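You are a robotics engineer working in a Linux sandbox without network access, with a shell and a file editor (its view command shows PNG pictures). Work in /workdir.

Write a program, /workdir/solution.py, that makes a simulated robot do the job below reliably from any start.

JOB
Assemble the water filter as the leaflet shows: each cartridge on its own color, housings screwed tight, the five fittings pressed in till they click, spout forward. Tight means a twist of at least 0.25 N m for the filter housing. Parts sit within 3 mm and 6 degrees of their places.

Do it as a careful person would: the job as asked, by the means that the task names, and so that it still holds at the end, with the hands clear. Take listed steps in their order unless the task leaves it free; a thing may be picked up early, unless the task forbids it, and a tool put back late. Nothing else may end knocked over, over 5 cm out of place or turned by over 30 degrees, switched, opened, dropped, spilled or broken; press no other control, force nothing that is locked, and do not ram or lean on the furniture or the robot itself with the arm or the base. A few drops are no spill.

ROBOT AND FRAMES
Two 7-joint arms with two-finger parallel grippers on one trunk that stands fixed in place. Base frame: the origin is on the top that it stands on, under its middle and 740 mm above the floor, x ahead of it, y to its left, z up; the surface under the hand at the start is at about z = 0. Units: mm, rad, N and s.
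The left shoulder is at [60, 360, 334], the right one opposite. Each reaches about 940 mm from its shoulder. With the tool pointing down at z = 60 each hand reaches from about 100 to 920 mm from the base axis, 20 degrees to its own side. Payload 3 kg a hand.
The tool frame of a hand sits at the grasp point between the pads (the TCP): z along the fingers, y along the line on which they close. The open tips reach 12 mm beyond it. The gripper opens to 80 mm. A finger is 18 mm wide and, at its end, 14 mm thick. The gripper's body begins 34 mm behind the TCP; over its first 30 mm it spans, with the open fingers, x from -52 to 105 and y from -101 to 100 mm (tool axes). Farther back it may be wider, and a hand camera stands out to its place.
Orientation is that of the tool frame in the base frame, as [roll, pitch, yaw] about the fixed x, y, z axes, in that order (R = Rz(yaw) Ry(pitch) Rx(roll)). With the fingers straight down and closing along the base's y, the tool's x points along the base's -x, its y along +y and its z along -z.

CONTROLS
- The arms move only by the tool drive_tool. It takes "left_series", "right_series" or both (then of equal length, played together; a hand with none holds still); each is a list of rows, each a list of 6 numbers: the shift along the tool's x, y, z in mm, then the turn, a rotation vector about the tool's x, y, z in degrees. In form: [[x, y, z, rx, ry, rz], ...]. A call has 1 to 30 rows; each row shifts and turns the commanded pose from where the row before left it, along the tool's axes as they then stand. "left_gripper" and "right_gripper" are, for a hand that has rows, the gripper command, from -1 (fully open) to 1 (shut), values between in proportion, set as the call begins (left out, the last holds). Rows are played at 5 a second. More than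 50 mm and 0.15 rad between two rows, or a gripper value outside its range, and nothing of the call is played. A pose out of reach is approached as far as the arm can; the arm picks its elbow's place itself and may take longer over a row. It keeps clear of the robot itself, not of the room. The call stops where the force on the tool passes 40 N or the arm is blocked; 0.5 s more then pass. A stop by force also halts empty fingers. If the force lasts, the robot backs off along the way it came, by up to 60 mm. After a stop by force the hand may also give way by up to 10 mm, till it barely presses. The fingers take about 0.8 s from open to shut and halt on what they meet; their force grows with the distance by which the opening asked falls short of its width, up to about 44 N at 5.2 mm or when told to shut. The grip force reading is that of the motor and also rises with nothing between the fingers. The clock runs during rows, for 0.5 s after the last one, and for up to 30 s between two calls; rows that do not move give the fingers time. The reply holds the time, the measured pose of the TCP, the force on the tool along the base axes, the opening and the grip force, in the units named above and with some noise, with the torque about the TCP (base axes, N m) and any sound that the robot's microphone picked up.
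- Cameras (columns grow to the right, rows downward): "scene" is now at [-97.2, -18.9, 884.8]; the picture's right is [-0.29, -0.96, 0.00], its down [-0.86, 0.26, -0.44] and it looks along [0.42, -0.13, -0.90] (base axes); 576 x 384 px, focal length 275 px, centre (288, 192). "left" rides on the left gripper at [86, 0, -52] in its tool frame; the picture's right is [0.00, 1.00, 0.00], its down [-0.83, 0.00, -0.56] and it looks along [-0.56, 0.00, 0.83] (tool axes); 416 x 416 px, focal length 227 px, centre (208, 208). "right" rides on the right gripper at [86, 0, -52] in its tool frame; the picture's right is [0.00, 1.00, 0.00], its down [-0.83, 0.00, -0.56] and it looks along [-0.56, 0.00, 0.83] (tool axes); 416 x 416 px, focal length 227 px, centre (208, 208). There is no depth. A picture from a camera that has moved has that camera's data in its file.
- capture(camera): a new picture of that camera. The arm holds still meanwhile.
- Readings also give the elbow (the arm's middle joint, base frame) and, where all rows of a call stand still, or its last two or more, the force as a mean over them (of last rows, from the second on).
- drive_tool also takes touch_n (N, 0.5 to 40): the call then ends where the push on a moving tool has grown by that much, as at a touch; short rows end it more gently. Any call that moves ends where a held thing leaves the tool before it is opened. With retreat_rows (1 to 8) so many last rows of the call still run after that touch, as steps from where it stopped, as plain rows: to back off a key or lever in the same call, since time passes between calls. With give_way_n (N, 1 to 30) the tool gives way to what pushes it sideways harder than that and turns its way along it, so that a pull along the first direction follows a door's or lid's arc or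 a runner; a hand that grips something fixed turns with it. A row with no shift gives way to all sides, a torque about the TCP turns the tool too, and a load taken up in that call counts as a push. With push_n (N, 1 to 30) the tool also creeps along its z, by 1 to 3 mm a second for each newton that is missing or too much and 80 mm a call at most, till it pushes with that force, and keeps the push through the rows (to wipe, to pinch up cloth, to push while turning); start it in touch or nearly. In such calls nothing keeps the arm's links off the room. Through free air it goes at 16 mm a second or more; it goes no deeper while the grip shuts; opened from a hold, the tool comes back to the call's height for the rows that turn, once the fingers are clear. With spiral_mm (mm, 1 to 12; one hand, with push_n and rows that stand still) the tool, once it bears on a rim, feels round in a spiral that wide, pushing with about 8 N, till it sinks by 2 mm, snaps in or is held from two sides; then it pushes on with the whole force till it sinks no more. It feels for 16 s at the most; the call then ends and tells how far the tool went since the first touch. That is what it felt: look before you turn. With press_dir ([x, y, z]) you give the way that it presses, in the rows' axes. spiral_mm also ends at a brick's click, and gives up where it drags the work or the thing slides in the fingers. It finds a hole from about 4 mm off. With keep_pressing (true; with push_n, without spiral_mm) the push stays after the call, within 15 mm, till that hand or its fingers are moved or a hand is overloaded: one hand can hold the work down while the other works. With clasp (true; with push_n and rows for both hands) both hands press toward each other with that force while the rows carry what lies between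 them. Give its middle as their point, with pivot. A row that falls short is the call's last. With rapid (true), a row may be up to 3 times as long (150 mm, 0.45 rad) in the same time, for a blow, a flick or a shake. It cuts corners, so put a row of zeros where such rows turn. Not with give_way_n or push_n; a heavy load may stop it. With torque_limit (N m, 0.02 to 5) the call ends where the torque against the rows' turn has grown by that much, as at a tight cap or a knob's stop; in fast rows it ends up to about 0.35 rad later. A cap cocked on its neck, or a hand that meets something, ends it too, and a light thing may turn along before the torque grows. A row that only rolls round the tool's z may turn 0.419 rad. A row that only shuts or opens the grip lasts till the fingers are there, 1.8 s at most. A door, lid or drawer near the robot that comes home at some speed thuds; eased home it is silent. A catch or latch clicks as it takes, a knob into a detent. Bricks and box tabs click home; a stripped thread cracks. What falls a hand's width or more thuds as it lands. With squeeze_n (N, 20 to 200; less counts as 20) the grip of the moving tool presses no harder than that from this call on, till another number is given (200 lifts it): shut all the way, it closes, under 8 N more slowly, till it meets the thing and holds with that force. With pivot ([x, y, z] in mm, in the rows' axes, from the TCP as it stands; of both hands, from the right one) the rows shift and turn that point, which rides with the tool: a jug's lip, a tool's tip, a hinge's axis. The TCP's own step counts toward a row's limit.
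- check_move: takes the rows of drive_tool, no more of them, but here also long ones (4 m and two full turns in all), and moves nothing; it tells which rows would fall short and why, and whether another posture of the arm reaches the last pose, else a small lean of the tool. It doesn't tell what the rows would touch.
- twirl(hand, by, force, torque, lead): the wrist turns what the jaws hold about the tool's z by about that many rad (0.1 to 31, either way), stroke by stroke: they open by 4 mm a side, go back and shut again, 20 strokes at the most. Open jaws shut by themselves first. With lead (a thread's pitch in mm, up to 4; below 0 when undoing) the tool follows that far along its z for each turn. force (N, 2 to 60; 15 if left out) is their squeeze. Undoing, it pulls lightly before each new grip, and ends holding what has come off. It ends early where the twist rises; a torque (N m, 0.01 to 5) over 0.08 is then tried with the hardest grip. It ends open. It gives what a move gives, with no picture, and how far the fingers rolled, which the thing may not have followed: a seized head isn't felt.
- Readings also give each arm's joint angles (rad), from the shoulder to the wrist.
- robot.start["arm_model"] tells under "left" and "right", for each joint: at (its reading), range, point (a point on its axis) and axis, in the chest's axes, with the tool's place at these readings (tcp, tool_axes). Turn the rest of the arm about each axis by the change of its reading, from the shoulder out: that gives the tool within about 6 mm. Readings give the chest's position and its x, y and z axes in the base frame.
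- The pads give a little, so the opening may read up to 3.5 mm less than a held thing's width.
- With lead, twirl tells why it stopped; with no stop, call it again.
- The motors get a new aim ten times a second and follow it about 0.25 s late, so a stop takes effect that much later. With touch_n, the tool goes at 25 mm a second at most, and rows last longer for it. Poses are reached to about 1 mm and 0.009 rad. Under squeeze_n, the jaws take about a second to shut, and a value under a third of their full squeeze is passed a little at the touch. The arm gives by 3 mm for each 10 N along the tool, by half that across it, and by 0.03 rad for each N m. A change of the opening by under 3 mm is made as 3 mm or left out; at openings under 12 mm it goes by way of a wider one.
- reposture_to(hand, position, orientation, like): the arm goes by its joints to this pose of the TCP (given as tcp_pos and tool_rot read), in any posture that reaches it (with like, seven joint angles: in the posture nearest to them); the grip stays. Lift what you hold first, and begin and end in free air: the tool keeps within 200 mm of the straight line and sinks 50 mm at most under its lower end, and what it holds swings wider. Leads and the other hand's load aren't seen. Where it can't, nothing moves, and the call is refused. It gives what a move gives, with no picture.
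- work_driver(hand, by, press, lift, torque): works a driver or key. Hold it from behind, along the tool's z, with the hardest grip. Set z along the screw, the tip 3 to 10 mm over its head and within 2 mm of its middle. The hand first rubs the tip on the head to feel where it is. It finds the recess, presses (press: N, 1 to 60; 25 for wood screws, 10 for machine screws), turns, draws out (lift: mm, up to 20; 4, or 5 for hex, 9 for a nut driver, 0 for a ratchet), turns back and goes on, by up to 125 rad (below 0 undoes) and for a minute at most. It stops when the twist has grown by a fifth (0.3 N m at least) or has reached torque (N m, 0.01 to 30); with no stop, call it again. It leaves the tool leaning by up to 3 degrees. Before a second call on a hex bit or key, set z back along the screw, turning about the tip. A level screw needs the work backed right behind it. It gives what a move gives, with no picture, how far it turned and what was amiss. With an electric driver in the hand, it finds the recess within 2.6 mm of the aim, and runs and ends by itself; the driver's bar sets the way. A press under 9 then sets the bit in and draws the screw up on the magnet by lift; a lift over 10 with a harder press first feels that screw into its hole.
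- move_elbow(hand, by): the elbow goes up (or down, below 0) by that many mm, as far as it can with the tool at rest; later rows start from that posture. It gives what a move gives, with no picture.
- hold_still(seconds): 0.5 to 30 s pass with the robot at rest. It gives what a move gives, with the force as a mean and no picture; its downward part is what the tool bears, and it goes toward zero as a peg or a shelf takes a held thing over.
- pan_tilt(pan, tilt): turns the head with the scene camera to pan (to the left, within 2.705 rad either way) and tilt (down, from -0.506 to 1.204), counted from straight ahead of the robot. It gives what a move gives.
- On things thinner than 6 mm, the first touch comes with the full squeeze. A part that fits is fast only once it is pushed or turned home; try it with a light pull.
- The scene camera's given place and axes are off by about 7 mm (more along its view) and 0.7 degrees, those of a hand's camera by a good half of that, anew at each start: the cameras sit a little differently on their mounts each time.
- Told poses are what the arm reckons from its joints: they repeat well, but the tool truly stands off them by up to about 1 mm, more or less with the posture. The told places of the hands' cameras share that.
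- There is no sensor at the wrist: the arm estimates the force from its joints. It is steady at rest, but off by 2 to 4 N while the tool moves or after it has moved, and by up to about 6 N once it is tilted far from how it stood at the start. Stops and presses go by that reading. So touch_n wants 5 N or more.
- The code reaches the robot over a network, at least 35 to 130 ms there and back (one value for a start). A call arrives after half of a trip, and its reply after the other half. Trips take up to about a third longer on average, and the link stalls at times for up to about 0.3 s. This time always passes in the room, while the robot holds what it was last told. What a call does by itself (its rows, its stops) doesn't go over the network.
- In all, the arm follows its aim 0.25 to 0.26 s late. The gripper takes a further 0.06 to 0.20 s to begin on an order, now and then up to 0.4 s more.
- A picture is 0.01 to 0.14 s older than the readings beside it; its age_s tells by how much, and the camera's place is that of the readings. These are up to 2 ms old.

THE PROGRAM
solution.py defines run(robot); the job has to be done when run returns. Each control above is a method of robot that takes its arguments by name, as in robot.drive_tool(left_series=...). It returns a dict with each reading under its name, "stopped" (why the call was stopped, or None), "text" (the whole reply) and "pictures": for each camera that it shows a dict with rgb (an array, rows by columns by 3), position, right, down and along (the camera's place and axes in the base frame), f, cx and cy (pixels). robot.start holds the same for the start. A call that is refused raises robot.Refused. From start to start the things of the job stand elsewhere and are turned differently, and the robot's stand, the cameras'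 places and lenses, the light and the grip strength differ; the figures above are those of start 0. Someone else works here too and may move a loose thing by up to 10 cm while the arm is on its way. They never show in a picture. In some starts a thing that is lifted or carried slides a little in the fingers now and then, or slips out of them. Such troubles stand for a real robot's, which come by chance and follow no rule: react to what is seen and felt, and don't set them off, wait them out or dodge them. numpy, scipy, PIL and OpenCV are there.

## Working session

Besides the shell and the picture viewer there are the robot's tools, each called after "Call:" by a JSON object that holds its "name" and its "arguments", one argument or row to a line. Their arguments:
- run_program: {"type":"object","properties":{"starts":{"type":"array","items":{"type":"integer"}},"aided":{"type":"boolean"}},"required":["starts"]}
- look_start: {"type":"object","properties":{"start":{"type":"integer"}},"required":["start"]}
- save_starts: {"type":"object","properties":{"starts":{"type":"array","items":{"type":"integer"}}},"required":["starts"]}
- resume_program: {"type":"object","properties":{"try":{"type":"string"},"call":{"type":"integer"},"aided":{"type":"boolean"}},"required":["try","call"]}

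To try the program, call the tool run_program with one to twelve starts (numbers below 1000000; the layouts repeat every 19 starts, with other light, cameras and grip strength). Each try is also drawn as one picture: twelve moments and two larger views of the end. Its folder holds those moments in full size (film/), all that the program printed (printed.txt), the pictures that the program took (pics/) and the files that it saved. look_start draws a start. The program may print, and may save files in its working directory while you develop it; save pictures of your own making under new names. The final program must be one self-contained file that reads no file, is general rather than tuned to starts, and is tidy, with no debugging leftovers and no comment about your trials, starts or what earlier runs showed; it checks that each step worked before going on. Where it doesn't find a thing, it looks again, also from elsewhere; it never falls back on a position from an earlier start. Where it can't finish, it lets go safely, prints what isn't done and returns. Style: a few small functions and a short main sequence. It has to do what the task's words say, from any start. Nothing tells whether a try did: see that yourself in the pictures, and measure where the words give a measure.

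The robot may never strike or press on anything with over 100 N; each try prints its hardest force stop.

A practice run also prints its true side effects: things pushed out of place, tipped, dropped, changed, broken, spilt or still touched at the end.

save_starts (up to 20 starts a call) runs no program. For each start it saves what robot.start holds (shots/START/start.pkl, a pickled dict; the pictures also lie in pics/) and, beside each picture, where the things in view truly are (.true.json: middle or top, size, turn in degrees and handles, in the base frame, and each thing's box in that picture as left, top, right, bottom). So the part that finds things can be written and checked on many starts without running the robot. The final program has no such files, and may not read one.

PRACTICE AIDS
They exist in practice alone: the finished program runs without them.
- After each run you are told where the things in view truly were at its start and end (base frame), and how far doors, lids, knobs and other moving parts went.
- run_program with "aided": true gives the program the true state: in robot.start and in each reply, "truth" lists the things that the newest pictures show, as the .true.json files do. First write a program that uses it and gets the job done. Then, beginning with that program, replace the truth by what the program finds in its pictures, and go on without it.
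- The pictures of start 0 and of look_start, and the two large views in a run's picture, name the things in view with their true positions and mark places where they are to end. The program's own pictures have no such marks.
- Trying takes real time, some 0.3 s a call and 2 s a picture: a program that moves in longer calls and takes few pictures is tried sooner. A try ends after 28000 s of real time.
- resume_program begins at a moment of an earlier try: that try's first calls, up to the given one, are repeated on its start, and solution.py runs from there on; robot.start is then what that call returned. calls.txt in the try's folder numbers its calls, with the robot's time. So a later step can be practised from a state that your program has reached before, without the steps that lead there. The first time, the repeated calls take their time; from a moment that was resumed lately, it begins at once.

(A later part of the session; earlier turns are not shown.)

```bash
cd /workdir && cat src/c_kin.py src/e_robot.py
```

```text
# ---------------------------------------------------------------- the arms and hands
# Figures are those of the right arm, stretched straight up, from its shoulder; the left is its mirror image.

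JOINT_AXES = "zyzyzyz"
JOINT_POINTS = np.array([(0, 0, 0), (0, 0, 0), (0, 0, 316), (82.5, 0, 316), (0, 0, 700), (0, 0, 700), (-88, 0, 807)])
TOOL_AT_ZERO = shift(-88, 0, 907)
JOINT_LOW = np.array([-2.862, -1.727, -2.862, 0.105, -2.862, -0.575, -3.647])
JOINT_HIGH = np.array([2.862, 1.727, 2.862, 3.036, 2.862, 3.124, 2.076])
JOINT_WEIGHT = np.array([1.2, 1.2, 1.0, 1.0, 0.7, 0.7, 0.5])
PARKED = np.array([-0.9, -0.35, 0.0, 1.75, 0.0, 1.6, -0.4])
LINK_BALLS = {
    1: [(0, 55, 0, 62), (0, -55, 0, 62), (0, 0, 100, 62), (0, 0, 170, 60)],
    2: [(0, 0, 235, 60), (45, 25, 285, 60), (82, 55, 316, 56)],
    3: [(82, -55, 316, 56), (45, -25, 350, 60), (0, 0, 410, 60)],
    4: [(0, 0, 470, 58), (0, 35, 520, 52), (0, 70, 570, 42), (0, 85, 620, 38), (0, 65, 665, 50), (0, 65, 700, 58)],
    5: [(0, 0, 700, 52), (-45, 0, 700, 52), (-88, 0, 680, 50), (-88, 0, 725, 48)],
    6: [(-88, 0, 760, 48), (-88, 0, 785, 47), (-88, -65, 775, 30)],
}
LINK_BALLS = {link: np.array(balls, float) for link, balls in LINK_BALLS.items()}
PALM_BALLS = np.vstack([
    ball_grid((-13, 13), np.linspace(-94, 94, 17), [-41], 8), ball_grid((-14, 14), np.linspace(-85, 85, 9), [-62], 18),
    ball_grid([0], np.linspace(-72, 72, 7), [-88], 32), ball_grid((-46, -36), (-14, 0, 14), (-46, -61, -76), 9),
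    [(90, 0, -61, 20), (92, 9, -55, 10), (92, -9, -55, 10), (65, 0, -69, 13), (45, 0, -76, 13)]])
CAMERA_MOUNT = shift(86, 0, -52) @ turn("y", -34.2 * DEG) @ turn("z", np.pi / 2)
DOWN = turn("y", np.pi)


def finger_pieces(opening):
    """The two fingers, each as its tip, its slanted middle and its root."""
    y = opening / 2
    return [box((-9.5, 9.5), (y + a, y + b), z, frame=turn("z", side)) for side in (0, np.pi)
            for a, b, z in ((0, 14, (-9, 12)), (6, 22, (-22, -9)), (10, 27, (-40, -22)))]


def hand_balls(opening):
    """Balls and points that outline the hand at this opening, in the tool's frame."""
    y = opening / 2
    finger = np.vstack([ball_grid((-9, 0, 9), (y, y + 7, y + 14), (12, 5, -2, -9), 0),
                        ball_grid((-4, 4), [y + 14], [-17], 8), ball_grid((-3, 3), [y + 18], [-28], 9)])
    return np.vstack([finger, finger * (1, -1, 1, 1), PALM_BALLS])


def body_balls(model):
    """Balls that fill a model, for when it is carried."""
    balls = []
    for piece in model.hull:
        r, h = max(piece.half[:2]), piece.half[2]
        along = np.linspace(-1, 1, int(2 * h / r) + 2) * max(h - 0.6 * r, 0)
        balls.append(move_balls(piece.frame, ball_grid([0], [0], along, 1.15 * r)))
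    return np.vstack(balls)


class Kinematics:
    """Forward and inverse kinematics of one arm, for many postures at once."""

    def __init__(self, side):
        self.mirror = np.diag([1.0, -1.0 if side == "left" else 1.0, 1.0, 1.0])
        self.shoulder = self.mirror @ shift(60, -360, 334)

    def links(self, q):
        frames, T = [], self.shoulder
        for j, (axis, point) in enumerate(zip(JOINT_AXES, JOINT_POINTS)):
            step = turn(axis, q[..., j])
            step[..., :3, 3] = point - step[..., :3, :3] @ point
            T = T @ step
            frames.append(T)
        return frames

    def tool(self, q):
        return self.links(q)[-1] @ TOOL_AT_ZERO @ self.mirror

    def balls(self, q, hand):
        """Balls round the links and round the hand (given in the tool's frame), in the base frame."""
        frames = self.links(q)
        arm = np.concatenate([move_balls(frames[link], balls) for link, balls in LINK_BALLS.items()], -2)
        return arm, move_balls(frames[-1] @ TOOL_AT_ZERO @ self.mirror, hand)

    def postures(self, pose, spare=0.14):
        """Postures that reach a tool pose and stay off the joints' limits, swept over the last joint."""
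        T = inv(self.shoulder) @ pose @ self.mirror
        q7 = np.tile(np.arange(JOINT_LOW[6] + spare, JOINT_HIGH[6] - spare, 0.04), 2)
        R6 = T[:3, :3] @ turn("z", -q7)[:, :3, :3]
        v = -np.einsum("nji,nj->ni", R6, T[:3, 3] + R6 @ (88, 0, -207))
        upper, fore = np.hypot(82.5, 316), np.hypot(82.5, 384)
        with np.errstate(invalid="ignore"):
            q4 = np.arccos(((v ** 2).sum(1) - upper ** 2 - fore ** 2) / (2 * upper * fore))
            q4 += np.arctan2(82.5, 316) + np.arctan2(82.5, 384)
            u = turn("y", -q4)[:, :3, :3] @ (-82.5, 0, -316) + (82.5, 0, -384)
            branch = np.repeat([1, -1], len(q7) // 2)
            q6 = branch * np.arccos(u[:, 2] / np.hypot(v[:, 0], v[:, 2])) - np.arctan2(v[:, 0], v[:, 2])
        w = np.einsum("nij,nj->ni", turn("y", q6)[:, :3, :3], v)
        q5 = np.arctan2(0, u[:, 0]) - np.arctan2(w[:, 1], w[:, 0])
        R3 = R6 @ (turn("y", -q6) @ turn("z", -q5) @ turn("y", -q4))[:, :3, :3]
        q1, q2, q3 = np.arctan2(R3[:, 1, 2], R3[:, 0, 2]), lean(R3), np.arctan2(R3[:, 2, 1], -R3[:, 2, 0])
        q = np.c_[q1, q2, q3, q4, q5, q6, q7]
        q = np.vstack([q, q * (1, -1, 1, 1, 1, 1, 1) + (np.pi, 0, np.pi, 0, 0, 0, 0)])
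        centre = (JOINT_LOW + JOINT_HIGH) / 2
        q = (q - centre + np.pi) % (2 * np.pi) - np.pi + centre
        return q[(joint_room(q) > spare) & (np.abs(q[:, 2]) < 2.1)]

    def follow(self, q, poses):
        """The postures that the arm takes from q on along a row of tool poses, as far as it can reach them."""
        way, nudges = [], np.vstack([np.zeros(7), np.eye(7) * 1e-4])
        for pose in poses:
            for _ in range(5):
                T = inv(self.tool(q + nudges)) @ pose
                error = np.c_[T[:, :3, 3], 300 * Rotation.from_matrix(T[:, :3, :3]).as_rotvec()]
                if norm(error[0]) < 0.3:
                    break
                J = (error[0] - error[1:]).T / 1e-4
                q = q + J.T @ np.linalg.solve(J @ J.T + 25 * np.eye(6), error[0])
            if norm(error[0]) > 1 or joint_room(q) < 0.06:
                break
            way.append(q)
        return np.array(way).reshape(-1, 7)


def joint_room(q):
    return np.minimum(q - JOINT_LOW, JOINT_HIGH - q).min(-1)


def effort(a, b):
    return norm((a - b) * JOINT_WEIGHT)


def strain(q):
    """How awkward a posture is: near a joint's limit, twisted, or stretched out."""
    return 6 * np.maximum(0, 0.4 - joint_room(q)) + 0.4 * q[..., 2] ** 2 + 4 * np.maximum(0, 0.95 - q[..., 3])


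# ---------------------------------------------------------------- moving the arms

class Thing:
    def __init__(self, name, model, pose=None):
        self.name, self.model, self.pose = name, model, pose
        self.seat = None            # where a part belongs
        self.done = False
        self.views = []             # the pictures that show it where it is now

    def middle(self):
        return apply(self.pose, self.model.middle[None])[0]


class Cell:
    """The robot with its latest readings, and everything that is known to stand around it."""

    def __init__(self, robot):
        self.robot, self.reply = robot, robot.start
        self.arms = [Arm(self, side) for side in ("left", "right")]
        self.things = [Thing("pole", POLE, shift())] + [Thing("pedestal", PEDESTAL, shift(60, y)) for y in (360, -360)]

    def call(self, control, **arguments):
        try:
            self.reply = getattr(self.robot, control)(**arguments)
        except self.robot.Refused as refusal:
            raise Setback(f"{control} was refused: {refusal}")
        return self.reply

    def distance(self, balls, skip=()):
        """How far each ball is from the table and the things on it."""
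        gaps = [t.model.distance(t.pose, balls) for t in self.things if t.pose is not None and t not in skip]
        return np.min(gaps + [balls[..., 2] - balls[..., 3]], 0)


def ball_gap(a, b):
    return (norm(a[..., :, None, :3] - b[..., None, :, :3]) - a[..., :, None, 3] - b[..., None, :, 3]).min((-1, -2))


def straight(a, b, step=20.0, angle=0.1):
    """Poses along the straight line from a to b, a itself left out."""
    d = difference(a, b)
    n = int(max(norm(d[:3]) / step, norm(d[3:]) / angle)) + 1
    return [a @ small_motion(d * i / n) for i in range(1, n + 1)]


class Arm:
    def __init__(self, cell, side):
        self.cell, self.side, self.kin = cell, side, Kinematics(side)
        self.camera_error = np.zeros(6)
        self.load = np.zeros((0, 4))        # balls round what the hand carries, in the tool's frame

    def read(self, name):
        return np.array(self.cell.reply[f"{self.side}_{name}"], float)

    @property
    def q(self):
        return self.read("joint angles")

    @property
    def pose(self):
        T = shift(*self.read("tcp_pos"))
        T[:3, :3] = Rotation.from_euler("xyz", self.read("tool_rot")).as_matrix()
        return T

    @property
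    def other(self):
        return next(arm for arm in self.cell.arms if arm is not self)

    def outline(self):
        return np.vstack([hand_balls(self.read("opening")), self.load])

    def room(self, q, hand, other_q=PARKED, skip=()):
        """The free room round the links and round the hand, for each posture."""
        links, hand = self.kin.balls(q, hand)
        fixed = np.vstack(self.other.kin.balls(other_q, PALM_BALLS[::4]))
        ends = np.concatenate([links[..., 14:, :], hand[..., ::3, :]], -2)
        robot = np.minimum(np.minimum(ball_gap(links, fixed), ball_gap(ends, fixed) - 20), ball_gap(ends, links[..., :7, :]))
        return np.minimum(self.cell.distance(links[..., 3:, :], skip).min(-1), robot), self.cell.distance(hand, skip).min(-1)

    def way_is_free(self, a, b, hand):
        """Whether the joints can go straight from a to b. The room asked for grows away from the two ends."""
        way = np.linspace(a, b, int(effort(a, b) / 0.05) + 3)
        tcp = self.kin.tool(way)[:, :3, 3]
        room = np.minimum(*self.room(way, hand, self.other.q))
        needed = np.minimum(room[0] + norm(tcp - tcp[0]) / 10, room[-1] + norm(tcp - tcp[-1]) / 10)
        return (room > np.minimum(needed, 26) - 4).all()

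    def route(self, goal):
        """Postures to pass through on a free way to the goal."""
        hand = self.outline()
        if self.way_is_free(self.q, goal, hand):
            return [goal]
        nodes = [self.q, goal, PARKED]
        for q in nodes[:2]:
            nodes += list(self.kin.follow(q, shift(z=np.arange(20, 250, 20)) @ self.kin.tool(q))[1::3])
        blends = np.array(nodes)[RNG.integers(len(nodes), size=(300, 2))].mean(1)
        nodes = np.vstack([nodes, blends + RNG.normal(0, 0.3, blends.shape)])
        room = np.minimum(*self.room(nodes, hand, self.other.q))
        nodes = nodes[(np.arange(len(nodes)) < 2) | ((room > 22) & (joint_room(nodes) > 0.1))][:80]
        cost = effort(nodes[:, None], nodes) + 0.6
        for _ in range(400):
            lengths, previous = dijkstra(cost, indices=1, return_predecessors=True)
            if np.isinf(lengths[0]):
                break
            path = [0]
            while path[-1] != 1:
                path.append(previous[path[-1]])
            blocked = next(((a, b) for a, b in zip(path, path[1:]) if not self.way_is_free(nodes[a], nodes[b], hand)), None)
            if not blocked:
                return nodes[path[1:]]
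            cost[blocked] = cost[blocked[::-1]] = 0
        raise Setback("there is no free way for the arm")

    def swing(self, goal):
        """Move the joints straight to a posture, in two halves where the tool would swing wide or low."""
        way = np.linspace(self.q, goal, 21)
        poses = self.kin.tool(way)
        tcp = poses[:, :3, 3]
        if norm(tcp - np.linspace(tcp[0], tcp[-1], 21)).max() > 170 or tcp[:, 2].min() < min(tcp[[0, -1], 2]) - 35:
            return self.swing(way[10]) and self.swing(goal)
        reply = self.cell.call("reposture_to", hand=self.side, position=tcp[-1].tolist(), like=goal.tolist(),
                               orientation=Rotation.from_matrix(poses[-1, :3, :3]).as_euler("xyz").tolist())
        if reply["stopped"]:
            raise Setback(f"the arm was stopped on its way: {reply['stopped']}")
        links = self.kin.balls(np.array([self.q, goal]), PALM_BALLS)[0]
        return norm(links[0] - links[1])[2:].max() < 90

    def travel(self, goal):
        """Go to a posture through free air, with the other arm parked."""
        if goal is not PARKED and effort(self.other.q, PARKED) > 0.4:
            self.other.travel(PARKED)
        for _ in range(3):
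            if all(self.swing(q) for q in self.route(goal)):
                return
        raise Setback("the arm does not take the planned posture")

    def rows(self, rows, opening=None, **options):
        if opening is not None:
            options[f"{self.side}_gripper"] = float(1 - opening / 40)
        return self.cell.call("drive_tool", **{f"{self.side}_series": np.asarray(rows, float).tolist()}, **options)

    def slide(self, goal, step=25.0, **options):
        """Move the tool along a straight line. Returns False if it was stopped on the way."""
        poses = [self.pose] + straight(self.pose, goal, step)
        rows = [difference(a, b) / (1, 1, 1, DEG, DEG, DEG) for a, b in zip(poses, poses[1:])]
        return not any(self.rows(rows[i:i + 30], **options)["stopped"] for i in range(0, len(rows), 30))

    def grip(self, opening, **options):
        self.rows(np.zeros((2, 6)), opening, **options)
        return self.read("opening")

    def capture(self):
        return View(self.cell.robot.capture(camera=self.side)["pictures"][self.side], self)
```

```bash
cd /workdir && cat src/d_vision.py
```

```text
# ---------------------------------------------------------------- seeing

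PAINTS = ["none", "blue", "glass", "green", "red", "brass", "black", "white", "gray", "wood", "paper", "chrome"]
WOOD_TINT = np.array([0.21, 0.30])
Outline = namedtuple("Outline", "points normals inside outside weight")


def paint_maps(rgb):
    """The picture with its colour cast and exposure taken out, and how well each pixel suits each paint."""
    level = np.log(rgb + 8)
    tint = level[..., :2] - level[..., 1:]
    cast = np.zeros(2)
    for _ in range(3):
        off = tint - cast - WOOD_TINT * ((tint - cast).sum(-1, keepdims=True) > 0.25)
        table = (norm(off) < 0.15) & (level[..., 1] > 4)
        cast += np.median(off[table], 0) if table.any() else 0
    level -= np.array([cast[0], 0, -cast[1]]) + (np.median(level[table, 1]) if table.any() else 5)
    red, yellow, light = level[..., 0] - level[..., 1], level[..., 1] - level[..., 2], level.max(-1)
    warm, colour = red + yellow, np.ptp(level, axis=-1)
    maps = dict(
        none=np.ones_like(red), chrome=np.full_like(red, 0.7),
        blue=ramp(warm, -0.35, -0.7), glass=ramp(warm, 0.25, 0.0) * ramp(warm, -1.2, -0.8),
        green=ramp(red, -0.1, -0.3) * ramp(yellow, 0.05, 0.25), red=ramp(red, 0.45, 0.7),
        brass=ramp(yellow, 0.45, 0.7) * ramp(red, 0.7, 0.55), black=ramp(light, -0.4, -0.8) * ramp(colour, 0.6, 0.35),
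        white=ramp(light, -0.4, 0.25) * ramp(colour, 0.42, 0.28), gray=ramp(colour, 0.32, 0.2) * ramp(light, -1.2, -0.8),
        wood=ramp(warm, 0.25, 0.4) * ramp(red, 0.55, 0.45), paper=ramp(light, -0.3, 0.15) * ramp(colour, 0.45, 0.33))
    return np.exp(level).astype(np.float32), np.array([maps[paint] for paint in PAINTS], np.float32)


class View:
    """One picture from a hand's camera."""

    def __init__(self, picture, arm):
        self.arm, self.tool, self.opening = arm, arm.pose, arm.read("opening")
        self.told = shift(*picture["position"])
        self.told[:3, :3] = Rotation.from_matrix(np.c_[picture["right"], picture["down"], picture["along"]]).as_matrix()
        self.f, self.centre = picture["f"], np.array([picture["cx"], picture["cy"]]) - 0.5
        self.image, self.maps = paint_maps(cv2.GaussianBlur(np.float32(picture["rgb"]), (0, 0), 0.6))
        self.edges = ramp(norm(cv2.morphologyEx(self.image, cv2.MORPH_GRADIENT, np.ones((3, 3)))) / norm(self.image), 0.06, 0.2)
        self.size = np.array(self.image.shape[1::-1])
        self.mask_hand()

    @property
    def camera(self):
        return self.told @ small_motion(self.arm.camera_error)

    def project(self, points):
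        """The pixels of points that are given in the camera's frame."""
        return points[..., :2] / np.maximum(points[..., 2:], 1) * self.f + self.centre

    def cover(self, pieces, pose, margin, hollow=()):
        """The pixels that pieces cover, with a margin; of pieces with a paint in hollow, only the border."""
        mask, to_camera = np.zeros(self.size[::-1], np.uint8), inv(self.camera) @ pose
        for piece in pieces:
            points = apply(to_camera, corners(piece))
            if points[:, 2].min() > 5:
                border = cv2.convexHull(np.int32(self.project(points)))
                cv2.polylines(mask, [border], True, 1, 2 * margin + 1)
                if piece.paint not in hollow:
                    cv2.fillConvexPoly(mask, border, 1)
        return mask > 0

    def mask_hand(self):
        self.clear = ~self.cover(finger_pieces(self.opening), self.tool, 3 if self.arm.camera_error.any() else 12)
        self.clear[:2] = self.clear[-36:] = self.clear[:, :2] = self.clear[:, -2:] = False

    def index(self, pixels):
        """Row and column of the nearest pixels."""
        pixels = np.clip(pixels + 0.5, 0, self.size - 1).astype(np.intp)
        return pixels[..., 1], pixels[..., 0]


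def paints_hit(pieces, eyes, rays):
    """How far each ray gets, and the paint that it meets."""
    hits = np.array([ray_hit(p, eyes, rays) for p in pieces])
    paints = np.array([PAINTS.index(p.paint or "none") for p in pieces])[hits.argmin(0)]
    return hits.min(0), np.where(np.isinf(hits.min(0)), 0, paints)


def outline(model, poses, view, others=()):
    """Where the picture should show a change of paint if the model stood at each of the poses.

    The points are in the model's frame; the normals are in the picture and lead from inside to outside.
    Things in others (for a single pose only) may hide some of the points.
    """
    to_camera = inv(view.camera) @ poses
    eyes = inv(to_camera)[:, None, :3, 3]
    samples = [np.broadcast_to(model.edges, (len(poses),) + model.edges.shape)]
    for piece in (p for p in model.pieces if p.round):
        eye = apply(inv(piece.frame), eyes[:, 0])
        angles = np.arctan2(eye[:, 1:2], eye[:, :1]) + np.arccos(np.minimum(piece.half[0] / norm(eye[:, None, :2]), 1)) * (1, -1)
        for z in spread(2 * piece.half[2] / model.spacing):
            flank = apply(piece.frame, np.stack([np.cos(angles), np.sin(angles), np.full_like(angles, z)], -1) * piece.half)
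            samples.append(np.stack([flank, np.broadcast_to(piece.frame[:3, 2], flank.shape)], -2))
    points, tangents = np.moveaxis(np.concatenate(samples, 1), -2, 0)
    rays = points - eyes
    across = np.cross(rays, tangents)
    across /= norm(across)[..., None] + 1e-9
    gap = across * 1.3 * norm(rays)[..., None] / view.f
    reach, paints = paints_hit(model.pieces, eyes, np.array([rays, rays - gap, rays + gap]))
    valid = (paints[1] != paints[2]) & (reach[0] > 1 - 1.0 / norm(rays))
    flip = reach[2] < reach[1]
    inside, outside = np.where(flip, paints[2], paints[1]), np.where(flip, paints[1], paints[2])
    across[flip] *= -1
    share = 1 / np.maximum(valid.sum(1, keepdims=True), 12)
    for thing in others:
        T = inv(thing.pose) @ poses[0]
        far, paint = paints_hit(thing.model.pieces, apply(T, eyes), (rays + across * norm(gap)[..., None]) @ T[:3, :3].T)
        valid &= (far > 0.99) & (paint != inside)
    normals = (across @ np.swapaxes(to_camera[:, :3, :3], 1, 2))[..., :2]
    order = np.argsort(~valid, 1, kind="stable")[:, :max(valid.sum(1).max(), 1)]
    pick = np.arange(len(poses))[:, None], order
    return Outline(*(part[pick] for part in (points, normals / (norm(normals)[..., None] + 1e-9), inside, outside, valid * share)))


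def evidence(view, line, inner, outer):
    """From 0 to 1: how well pairs of pixels show the change of paint that an outline expects."""
    a, b = view.image[inner], view.image[outer]
    contrast = ((a - b) ** 2).sum(-1) / ((a + b) ** 2).sum(-1)
    behind = np.where(line.outside > 0, 0.5 + 0.5 * view.maps[(line.outside,) + outer], 1)
    return view.maps[(line.inside,) + inner] * behind * (1 - 0.5 * view.maps[(line.inside,) + outer]) * contrast / (contrast + 0.004)


def match(model, poses, views, offsets=np.zeros((1, 3)), margin=0.0, others=()):
    """For each offset and pose: how well the pictures show the model there, from 0 to 1."""
    total, seen = np.zeros((2, len(offsets), len(poses)))
    for view in views:
        line = outline(model, poses, view, others)
        if margin:
            thin = line.weight.shape[1] // 50 + 1
            line = Outline(*(part[:, ::thin] for part in line[:-1]), line.weight[:, ::thin] * thin)
        camera = view.camera
        points = np.float32(apply(inv(camera) @ poses, line.points) + (offsets @ camera[:3, :3])[:, None, None])
        pixels, gap = view.project(points), line.normals * np.maximum(1.5, margin * view.f / np.maximum(points[..., 2:], 50))
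        inner, outer = view.index(pixels - gap), view.index(pixels + gap)
        weight = line.weight * (view.clear[inner] & view.clear[outer])
        total += (weight * evidence(view, line, inner, outer)).sum(-1)
        seen += weight.sum(-1)
    return 2 * total / (seen + len(views) + 0.2)


def trace(model, pose, view, reach, others):
    """Look across the outline, up to reach mm, for the real edges: model points, normals, pixels and weights."""
    line = Outline(*(part[0, :, None] for part in outline(model, pose[None], view, others)))
    points = apply(inv(view.camera) @ pose, line.points)
    reach = np.clip(reach * view.f / np.median(points[..., 2]), 2, 25)
    steps = np.arange(-int(2 * reach) - 3, int(2 * reach) + 4) / 2
    pixels = view.project(points) + steps[:, None] * line.normals
    inner, outer = view.index(pixels - 1.5 * line.normals), view.index(pixels + 1.5 * line.normals)
    colours = cv2.remap(view.image, np.float32(pixels), None, cv2.INTER_LINEAR, borderMode=cv2.BORDER_REPLICATE)
    slope = norm(np.gradient(colours, axis=1)) ** 2
    sharpness = np.sqrt(slope) / norm(colours)
    quality = evidence(view, line, inner, outer) * sharpness / (sharpness + 0.06) * np.exp(-0.5 * (steps / reach) ** 2)
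    best = quality[:, 3:-3].argmax(1)[:, None] + 3
    rows, window = np.arange(len(best))[:, None], best + np.arange(-3, 4)
    peak = slope[rows, window] ** 2 + 1e-12
    found = (peak[..., None] * pixels[rows, window]).sum(1) / peak.sum(1, keepdims=True)
    weight = (quality * (line.weight > 0) * (view.clear[inner] & view.clear[outer]))[rows, best][:, 0]
    good = weight > 0.06
    return line.points[good, 0], line.normals[good, 0], found[good], np.sqrt(weight[good])


FREE = np.array([30, 30, 30, 0.6, 0.6, 0.6])
FLAT = np.array([30, 30, 0, 0, 0, 0.6])
CAMERA_PLAY = np.array([5, 5, 5, 0.01, 0.01, 0.01])


def fit(model, pose, views, reaches, play=FREE, axes=np.eye(4), others=(), arms=()):
    """The pose that puts the model's outline on the pictures' edges.

    play says how far the model may shift and turn along the given axes. The cameras of the given arms
    are calibrated along with it.
    """
    pivot = shift(*apply(pose, model.middle[None])[0] - axes[:3, 3]) @ axes
    scale = np.concatenate([play] + [CAMERA_PLAY] * len(arms))
    x = np.concatenate([np.zeros(6)] + [arm.camera_error / CAMERA_PLAY for arm in arms])

    def take(x):
        for arm, error in zip(arms, (x * scale)[6:].reshape(-1, 6)):
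            arm.camera_error = error
        return pivot @ small_motion(x[:6] * play) @ inv(pivot) @ pose

    def misses(x):
        moved = take(x)
        return np.concatenate([((view.project(apply(inv(view.camera) @ moved, points)) - found) * normals).sum(1) * weight
                               for view, (points, normals, found, weight) in zip(views, traces)] + [x / 2])

    for reach in reaches:
        traces = [trace(model, take(x), view, reach, others) for view in views]
        for _ in range(3):
            now = misses(x)
            J = np.array([(misses(x + step) - now) / 1e-4 if s else step[0] * 0 * now for step, s in zip(np.eye(len(x)) * 1e-4, scale)]).T
            w = 1 / (1 + (now / (0.25 + 0.2 * reach)) ** 2)
            x = x - np.linalg.solve(J.T * w @ J + 1e-6 * np.eye(len(x)), J.T * w @ now)
    return take(x)


def showing(views, point):
    """The views that have the point in the picture."""
    pixels = [view.project(apply(inv(view.camera), point[None]))[0] for view in views]
    return [view for view, pixel in zip(views, pixels) if (pixel > 0).all() and (pixel < view.size - (0, 36)).all()]


def floor_under(spots, things):
    """The height of the table, board or base at each spot (x, y)."""
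    above, heights = np.c_[spots, np.full(len(spots), 60.0)], [np.zeros(len(spots))]
    for thing in things:
        if thing.model in (BASE, RIB_BOARD, PEG_BOARD):
            local = apply(inv(thing.pose), above)
            heights += [60 - ray_hit(p, local, -thing.pose[2, :3]) for p in thing.model.hull if not p.round]
    return np.max(heights, 0)


def neighbours(model, pose, things, within=60):
    middle = apply(pose, model.middle[None])[0]
    return [t for t in things if t.model.distance(t.pose, np.r_[middle, model.radius][None], within + 1)[0] < within]


def overlap(model, pose, things):
    """How deep the model would reach into the table or into other things."""
    points = move_balls(pose, np.c_[model.edges[:, 0], np.zeros(len(model.edges))])
    return -min([points[:, 2].min()] + [t.model.distance(t.pose, points, 1).min() for t in things])


def colour_votes(model, points, views, things):
    """How many edges in the model's key paint the pictures show round each point, besides those of known things."""
    total, seen = np.zeros((2, len(points)))
    for view in views:
        camera, key = view.camera, view.maps[PAINTS.index(model.key)] * view.edges * view.clear
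        for thing in things:
            key[view.cover(thing.model.pieces, thing.pose, 3, ["gray"] * (thing.model is not BASE or model.key != "white"))] = 0
        size = int(1.3 * model.radius * view.f / np.clip(norm(points - camera[:3, 3]).min() + 30, 100, 600)) | 1
        key = cv2.blur(key, (size, size)) - (model.radius < 100) * cv2.blur(key, (2 * size + 1,) * 2)
        pixel = view.index(view.project(apply(inv(camera), points)))
        total += np.sqrt(key[pixel].clip(0)) * view.clear[pixel]
        seen += view.clear[pixel]
    return total / (seen + 0.5)


def polish(model, pose, views, things, reach):
    """Fit the model from a rough pose on. Returns how well it matches, and the pose."""
    views, near = showing(views, apply(pose, model.middle[None])[0]), neighbours(model, pose, things)
    if model.radius > 100:
        pose = fit(model, pose, views, (reach, reach / 2, reach / 4, 2), FLAT, others=near)
        return match(model, pose[None], views, others=near)[0, 0], pose
    pose = fit(model, pose, views, (reach, reach / 2, 1.5, 1), FREE, others=near)
    middle = apply(pose, model.middle[None])
    axis = pose[:3, 2]
    rest = model.leans[np.abs(np.arccos(np.cos(model.leans)) - lean(pose)).argmin()]
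    wanted = np.r_[axis[:2] / (norm(axis[:2]) + 1e-9) * abs(np.sin(rest)), np.cos(rest)]
    level = small_motion(np.r_[0, 0, 0, np.cross(axis, wanted)]) @ pose
    level[:3, 3] = 0
    level = model.set_down(level, np.r_[middle[0, :2], floor_under(middle[:, :2], things)])
    level = fit(model, level, views, (2, 1), FLAT, others=near)
    scores = match(model, np.array([pose]), views, others=near)[0, 0], match(model, np.array([level]), views, others=near)[0, 0] + 0.015
    best = (pose, level)[int(np.argmax(scores))]
    return max(scores) - 0.03 * max(overlap(model, best, near) - 3, 0), best


def search(model, views, things, centre=(390, 0), extent=(330, 760), tiles=12):
    """Look for a model anywhere in an area. Returns the best match and its pose."""
    step = max(model.radius / 11, 2.5)
    spots = np.mgrid[-extent[0]:extent[0]:step, -extent[1]:extent[1]:step].reshape(2, -1).T + centre[:2]
    middle = (0, 0, min(np.ptp(apply(rest, model.points)[:, 2]) for rest in model.rests) / 2 + 2)
    votes = colour_votes(model, np.c_[spots, np.full(len(spots), 5)] + middle, views, things)
    spots, votes = spots[votes > 0.02], votes[votes > 0.02]
    spots = np.c_[spots, floor_under(spots, things) * (model.radius < 100)]
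    for thing in things:
        votes[thing.model.distance(thing.pose, np.c_[spots + middle, 0 * votes], 1) < 0] = 0
    best = (0, None)
    for count in range(tiles):
        if not votes.any() or best[0] > 0.7 - 0.03 * count:
            break
        peak = spots[votes.argmax()]
        tile = (norm(spots[:, :2] - peak[:2]) < 0.8 * model.radius + 8) & (votes > 0)
        votes[tile] = 0
        poses = model.set_down(model.rests, peak)
        scores = match(model, poses, showing(views, peak + middle), spots[tile] - peak, 0.7 * step)
        tried = []
        for i in np.argsort(-scores.max(0)):
            if len(tried) == 4 or scores[:, i].max() < max(0.6 * best[0], 0.75 * scores.max(), 0.15):
                break
            pose = shift(*spots[tile][scores[:, i].argmax()] - peak) @ poses[i]
            points = apply(pose, model.points[::4] * ((0, 0, 1) if model.round else 1))
            if all(norm(points - other).max() > 0.4 * model.radius for other in tried) and overlap(model, pose, things) < 14:
                tried.append(points)
                best = max(best, polish(model, pose, views, things, 2 * step), key=lambda result: result[0])
    return best
```

```bash
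cd /workdir && cat x_collect.py ds.py tv.py fake.py logm.py; cat v/all.txt | head -60
```

```text
import pickle,time
np.set_printoptions(precision=2,suppress=True,linewidth=170)
class View:
    def __init__(s,pic,arm): pass
LOG=[]
def cap(cell,cam,tag):
    r=cell.robot.capture(camera=cam)
    LOG.append(dict(tag=tag,cam=cam,pic=r['pictures'][cam],pose={a.side:a.pose for a in cell.arms},q={a.side:a.q for a in cell.arms},op={a.side:float(a.read('opening')) for a in cell.arms},truth=r.get('truth')))
    note(cell,r)
TR={}
def note(cell,r):
    for t in r.get('truth') or []:
        if 'size' not in t or t.get('yaw') is None: continue
        key=(t['name'],tuple(np.round(np.array(t['centre'])/12)))
        if any(k[0]==t['name'] and norm(np.array(v['centre'])-t['centre'])<15 for k,v in TR.items()): continue
        TR[key]=t; s=np.array(t['size'])/2; c=t['centre']
        if t['tilt']>10: m=Model([rod(2*norm(s[1:]),(-c[2],s[0]+3))])
        else: m=Model([box((-s[0],s[0]),(-s[1],s[1]),(-s[2],s[2]))])
        cell.things.append(Thing(t['name'],m,shift(*c)@turn('z',t['yaw']*DEG)))
def view_pose(target,yaw,tilt,dist):
    R=turn('z',yaw)@turn('y',tilt)@DOWN
    return shift(*target)@R@turn('y',-34.2*DEG)@turn('z',np.pi/2)@shift(z=-dist)@inv(CAMERA_MOUNT)
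def goto(cell,arms,poses,extra=None):
    c=[]
    for a in arms:
        for k,T in enumerate(poses):
            q=a.kin.postures(T,.12)
            if len(q):
                cost=effort(q,a.q)+strain(q)+(0 if extra is None else extra[k])+(3 if effort(a.other.q,PARKED)>.3 else 0)
                for i in np.argsort(cost)[:12:3]: c.append((cost[i],a,q[i],k))
    for cost,a,q,k in sorted(c,key=lambda x:x[0]):
        if min(a.room(q,a.outline()))>28:
            t=time.time(); t0=cell.reply['time']
            try: a.travel(q)
            except Setback as e: print('SETBACK',e,a.q,q); continue
            print(a.side,'cost %.1f dq %.2f sim %.1f real %.1f'%(cost,effort(a.q,q),cell.reply['time']-t0,time.time()-t),'room %.2f'%joint_room(q)); return a,k
    print('none'); return None,None
def run(robot):
    import sys; sys.stdout=open('out.txt','w')
    cell=Cell(robot); note(cell,robot.start); L,R=cell.arms
    LOG.append(dict(tag='start',cam='scene',pic=robot.start['pictures']['scene'],truth=robot.start['truth']))
    roof=Thing('roof',Model([box((150,760),(-700,700),(0,140)),box((480,760),(-450,450),(0,262))]),shift()); cell.things.append(roof)
    try:
        for a in (R,L): a.travel(PARKED)
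        cell.call('pan_tilt',pan=0,tilt=1.1); cap(cell,'scene','scene')
        for a,ys in ((R,(-520,-300,-80)),(L,(80,300,520))):
            for y in ys:
                goto(cell,[a],[view_pose((415,y,0),0,21*DEG,480)]); cap(cell,a.side,'survey')
        cell.things.remove(roof)
        base=[t for t in TR.values() if 'base' in t['name']][0]
        for a in (L,R):
            for yaw,tilt in ((0,10),(-80,-10),(80,0)):
                b,k=goto(cell,[a],[view_pose(base['centre'],(yaw+d)*DEG,(tilt+e)*DEG,230) for e in (0,20,-20) for d in (0,-20,20,-40,40)],[0,1,1,2,2]*3)
                if b: cap(cell,a.side,'base')
            todo=[t for t in TR.values() if any(k in t['name'] for k in ('cartr','hous','elbow','gauge','stopper','knob','spout','ring'))]
        for t in sorted(todo,key=lambda t:t['centre'][1]):
            yaws=circle(12); used=[]
            for i in range(1 if any(k in t['name'] for k in ('ring','cartr')) else 2):
                extra=np.array([5*sum(max(0,np.cos(y-u)) for u in used) for y in yaws])
                b,k=goto(cell,cell.arms,[view_pose(t['centre'],y,e*DEG,d+(190 if t['size'][2]>50 else 150)) for e,d in ((0,0),(20,0),(-15,20),(0,60),(25,60)) for y in yaws],np.r_[extra,extra+.3,extra+.3,extra+1,extra+1])
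                if b: used.append(yaws[k%12]); cap(cell,b.side,t['name'])
    finally:
        pickle.dump(LOG,open('log.pkl','wb'))
import pickle,glob,numpy as np,cv2
from mont import mont
def run_dir(n): return [d for d in sorted(glob.glob(f'runs/00[89]_start{n}')+glob.glob(f'runs/010_start{n}'))][-1]
def log(n): return pickle.load(open(run_dir(n)+'/log.pkl','rb'))
def truths(L):
    out=[]
    for e in L:
        for t in e['truth'] or []:
            if 'size' in t and not any(o['name']==t['name'] and np.linalg.norm(np.array(o['centre'])-t['centre'])<8 for o in out): out.append(t)
    return out
def pr(p,X):
    d=(np.asarray(X,float)-p['position'])@np.c_[p['right'],p['down'],p['along']]; return d[...,:2]/d[...,2:]*p['f']+[p['cx']-.5,p['cy']-.5]
def crop(im,uv,r,size,flip=True):
    M=np.array([[size/2/r,0,size/2-uv[0]*size/2/r],[0,size/2/r,size/2-uv[1]*size/2/r]])
    o=cv2.warpAffine(im,M,(size,size),flags=cv2.INTER_CUBIC); return np.ascontiguousarray(o[::-1,::-1] if flip else o)
import lib
from lib import *
np.set_printoptions(precision=2,suppress=True,linewidth=200)
class A:
    def __init__(s,side): s.side=side; s.camera_error=np.zeros(6)
    def read(s,k): return s.op
def views(L):
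    arms={k:A(k) for k in('left','right')}; V=[]
    for e in L:
        if e['cam']=='scene': continue
        a=arms[e['cam']]; a.pose=e['pose'][a.side]; a.op=e['op'][a.side]; v=View(e['pic'],a); v.tag=e['tag']; v.rgb=e['pic']['rgb']; v.truth=e.get('truth'); V.append(v)
    return V,list(arms.values())
def draw(v,items,k=3,r=None,size=None,centre=None,tr=0):
    im=cv2.resize(v.rgb[...,::-1],None,fx=k,fy=k,interpolation=cv2.INTER_CUBIC)
    for m,T in items:
        l=outline(m,T[None],v); uv=v.project(apply(inv(v.camera)@T,l.points[0]))[l.weight[0]>0]
        for p in (uv+.5)*k-.5: cv2.circle(im,tuple(int(x) for x in np.clip(p,-9999,9999)*8),8,(255,0,255),-1,cv2.LINE_AA,3)
        if tr:
            for p in (trace(m,T,v,tr,())[2]+.5)*k-.5: cv2.circle(im,tuple(int(x) for x in p*8),6,(0,255,255),-1,cv2.LINE_AA,3)
    if r:
        c=apply(inv(v.camera),np.array([centre],float)); return crop(im,(v.project(c)[0]+.5)*k,r*k*v.f/c[0,2],size)
    return np.ascontiguousarray(im[::-1,::-1])

ITEMS=[('filter base',BASE),('gray peg board',PEG_BOARD),('gray rib board',RIB_BOARD),('water filter leaflet',LEAFLET)]+[('filter housing',HOUSING)]*3+[('mineral cartridge',CARTRIDGES['green']),('carbon cartridge',CARTRIDGES['black']),('sediment cartridge',CARTRIDGES['white'])]+[('seal ring',RING)]*3+[('pressure gauge',GAUGE),('flush stopper',STOPPER),('inlet elbow',ELBOW),('tap knob',KNOB),('filter spout',SPOUT)]
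def err(t,T):
    c=[x for x in T if x['name']==t.name]; m=t.middle()
    if not c: return None,None,None
    x=min(c,key=lambda x:norm(m-x['centre'])); return m-x['centre'],lean(t.pose)/DEG-x['tilt'],x
def loadfit(n):
    L=log(n); V,arms=views(L); f,ce=pickle.load(open(f'v/fit{n}.pkl','rb'))
    for a,c in zip(arms,ce): a.camera_error=c
    for v in V: v.mask_hand()
    M=dict(ITEMS); M.update(pole=POLE,ped=PEDESTAL)
    return L,truths(L),V,arms,[Thing(k,M[k],P) for k,P in f]
from ds import *
import time,sys,os
for n in map(int,sys.argv[1:]):
    L=log(n); T=truths(L); V,arms=views(L); t0=time.time(); things=[Thing('pole',POLE,shift())]+[Thing('ped',PEDESTAL,shift(60,y)) for y in(360,-360)]; S=[v for v in V if v.tag=='survey']; out=''
    for name,m in ITEMS:
        sc,P=search(m,S,things,(390,0 if m is BASE else things[3].pose[1,3]),(330,640))
        if m is SPOUT:
            B=things[4].pose; hs=np.array([B@shift(*h)@turn('z',a) for h in PEG_HOLES for a in circle(24)])
            s0=match(m,hs,S,margin=2.5)[0]; i=s0.argmax(); sc2,P2=polish(m,hs[i],S,things,4); out+=' hint%.0f,%.0f/%.0f'%(100*s0[i],100*np.sort(s0.reshape(6,-1).max(1))[-2],100*sc)
            if sc2>sc*.7: sc,P=sc2,P2
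        if P is None: out+=f' {name} NONE'; continue
        if m is BASE:
            P=fit(BASE,P,[v for v in V if v.tag in('base','survey')],(10,6,3,2,1,1),FLAT,arms=arms)
            for v in V: v.mask_hand()
        t=Thing(name,m,P); things.append(t); d,dl,x=err(t,T); t.score=sc
        bad=norm(d)>5 or abs(dl)>12
        out+=f" {name.split()[-1][:4] if 'cart' not in name and 'board' not in name else name.replace('gray ','')[:3]}{sc*100:.0f}"+(f"!{d.round()}{dl:.0f}" if bad else '')
    print(n,'%.0fs'%(time.time()-t0),out,flush=True)
    pickle.dump(([(t.name,t.pose) for t in things],[a.camera_error for a in arms]),open(f'v/fit{n}.pkl','wb'))
"kinematic stand-in for the robot (offline planner tests)"
import numpy as np,pickle,json,re,glob
from scipy.spatial.transform import Rotation
def truth(n):
    out=[]
    for f in glob.glob(f'shots/{n}/**/*.true.json',recursive=True):
        j=json.load(open(f)); j=j if isinstance(j,list) else j.get('things',j)
        for t in j:
            if not any(o['name']==t['name'] and o.get('centre')==t.get('centre') for o in out): out.append(t)
    return out
class Fake:
    class Refused(Exception): pass
    def __init__(s,S,n):
        s.S=S; s.start=pickle.load(open(f'shots/{n}/start.pkl','rb')); s.start['truth']=s.truth=truth(n)
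        s.k={h:S.Kinematics(h) for h in('left','right')}; s.q={h:np.array(s.start[h+'_joint angles']) for h in s.k}; s.op={h:80 for h in s.k}; s.t=0
    def rep(s):
        r=dict(time=s.t,stopped=None,text='',truth=s.truth)
        for h in s.k:
            T=s.k[h].tool(s.q[h]); r[h+'_tcp_pos']=T[:3,3]; r[h+'_tool_rot']=Rotation.from_matrix(T[:3,:3]).as_euler('xyz'); r[h+'_joint angles']=s.q[h]; r[h+'_opening']=s.op[h]
        return r
    def reposture_to(s,hand,position,orientation,like):
        s.t+=1+np.abs(s.q[hand]-like).max()*2; s.q[hand]=np.array(like); return s.rep()
    def pan_tilt(s,**k): return s.rep()
    def capture(s,camera): return dict(pictures={camera:None},truth=s.truth)
import sys,pickle,glob,numpy as np,cv2
from mont import mont
# logm.py run out cols scale tags...
run=sorted(glob.glob(f'runs/{sys.argv[1]}'+('' if '_' in sys.argv[1] else '*')))[-1]
log=pickle.load(open(run+'/log.pkl','rb'))
ims=[]
for i,e in enumerate(log):
    if len(sys.argv)>5 and e['tag'] not in sys.argv[5:] and str(i) not in sys.argv[5:]: continue
    im=np.ascontiguousarray(e['pic']['rgb'][...,::-1] if e['cam']=='scene' else e['pic']['rgb'][::-1,::-1,::-1])
    cv2.putText(im,f"{i} {e['tag']}",(4,14),0,.45,(0,255,255),1); ims.append(im)
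mont(ims,sys.argv[2],int(sys.argv[3]),float(sys.argv[4]))
--- 0
   carbon cartridge [367, -55, 39] -110.0 0 
   filter base [255, -150, 32] -90.0 0 
   filter housing [395, -455, 63] -90.0 0 
   filter housing [429, -558, 39] -146.0 90 
   filter housing [434, -270, 29] 34.0 90 
   filter spout [244, -540, 74] -90.0 2 
   gray peg board [305, -455, 13] -90.0 0 
   inlet elbow [227, -452, 19] -91.0 90 
   mineral cartridge [316, 132, 49] 79.0 0 
   seal ring [174, 82, 21] -98.0 0 
   seal ring [186, 171, 21] -98.0 0 
   seal ring [198, 260, 21] -98.0 0 
   sediment cartridge [260, 186, 49] 95.0 0 
   tap knob [311, -421, 25] -89.0 90 
   water filter leaflet [595, -150, 133] -90.0 0 
--- 1
   carbon cartridge [490, 173, 39] 129.0 0 
   filter housing [415, 35, 29] 164.0 90 
   filter housing [442, -314, 33] -80.0 99 
   filter housing [518, -129, 37] -88.0 89 
   filter spout [294, -240, 74] -90.0 2 
   flush stopper [334, -324, 9] -133.0 83 
   gray peg board [355, -155, 13] -90.0 0 
   gray rib board [349, 502, 9] -86.0 0 
   inlet elbow [220, -291, 19] 166.0 90 
   mineral cartridge [344, 480, 49] 50.0 0 
   pressure gauge [177, -41, 18] -128.0 0 
   red t-shirt [852, -188, 22] None None {'corners': [[747.0, -116.0, 15.0], [770.0, -265.0, 2.0], [932.0, -247.0, 10.0], [859.0, -73.0, 20.0]], 'top_z': 70.0, 'own_corners': [[801.0, -195.0, 5.0], [820.0, -186.0, 2.0], [890.0, -245.0, 1.0], [768.0, -110.0, 1.0]], 'lies_open': 0.23, 'neck': [900.0, -144.0, 2.0]}
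   seal ring [251, 405, 21] -86.0 0 
   sediment cartridge [475, 475, 49] 33.0 0 
   tap knob [404, -94, 26] 40.0 0 
   water filter leaflet [639, 161, 133] -89.0 0 
--- 2
   carbon cartridge [435, 241, 39] 82.0 0 
   filter housing [408, -95, 39] -178.0 90 
   filter housing [462, -219, 39] -135.0 90 
   filter housing [494, -60, 38] -19.0 90 
   filter spout [300, -250, 74] -90.0 2 
   flush stopper [206, -81, 20] 127.0 82 
   folded blue t-shirt [884, 175, 31] 91.0 0 
   folded blue t-shirt [885, 184, 10] 89.0 0 
   gray rib board [326, 499, 9] -82.0 0 
   inlet elbow [149, -72, 9] 148.0 90 
   mineral cartridge [306, 541, 49] 50.0 0 
   pressure gauge [155, -180, 18] -1.0 0 
   red t-shirt [852, -188, 22] None None {'corners': [[747.0, -116.0, 15.0], [771.0, -264.0, 2.0], [932.0, -246.0, 10.0], [859.0, -73.0, 20.0]], 'top_z': 70.0, 'own_corners': [[801.0, -194.0, 5.0], [820.0, -186.0, 2.0], [890.0, -245.0, 1.0], [768.0, -109.0, 1.0]], 'lies_open': 0.23, 'neck': [900.0, -143.0, 2.0]}
   sediment cartridge [350, 454, 49] -162.0 0 
   tap knob [319, -293, 26] 42.0 0 
   water filter leaflet [645, 150, 133] -90.0 0 
--- 3
   carbon cartridge [488, 269, 39] 43.0 0 
   filter base [305, 150, 32] -90.0 0 
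   filter housing [417, -149, 39] 9.0 90 
   filter housing [489, -49, 38] -80.0 90 
   filter housing [534, -159, 35] 38.0 82 
   filter spout [294, -240, 74] -90.0 2 
   flush stopper [132, -227, 10] 120.0 82 
   gray peg board [355, -155, 13] -90.0 0 
   gray rib board [338, 486, 9] -94.0 0 
```

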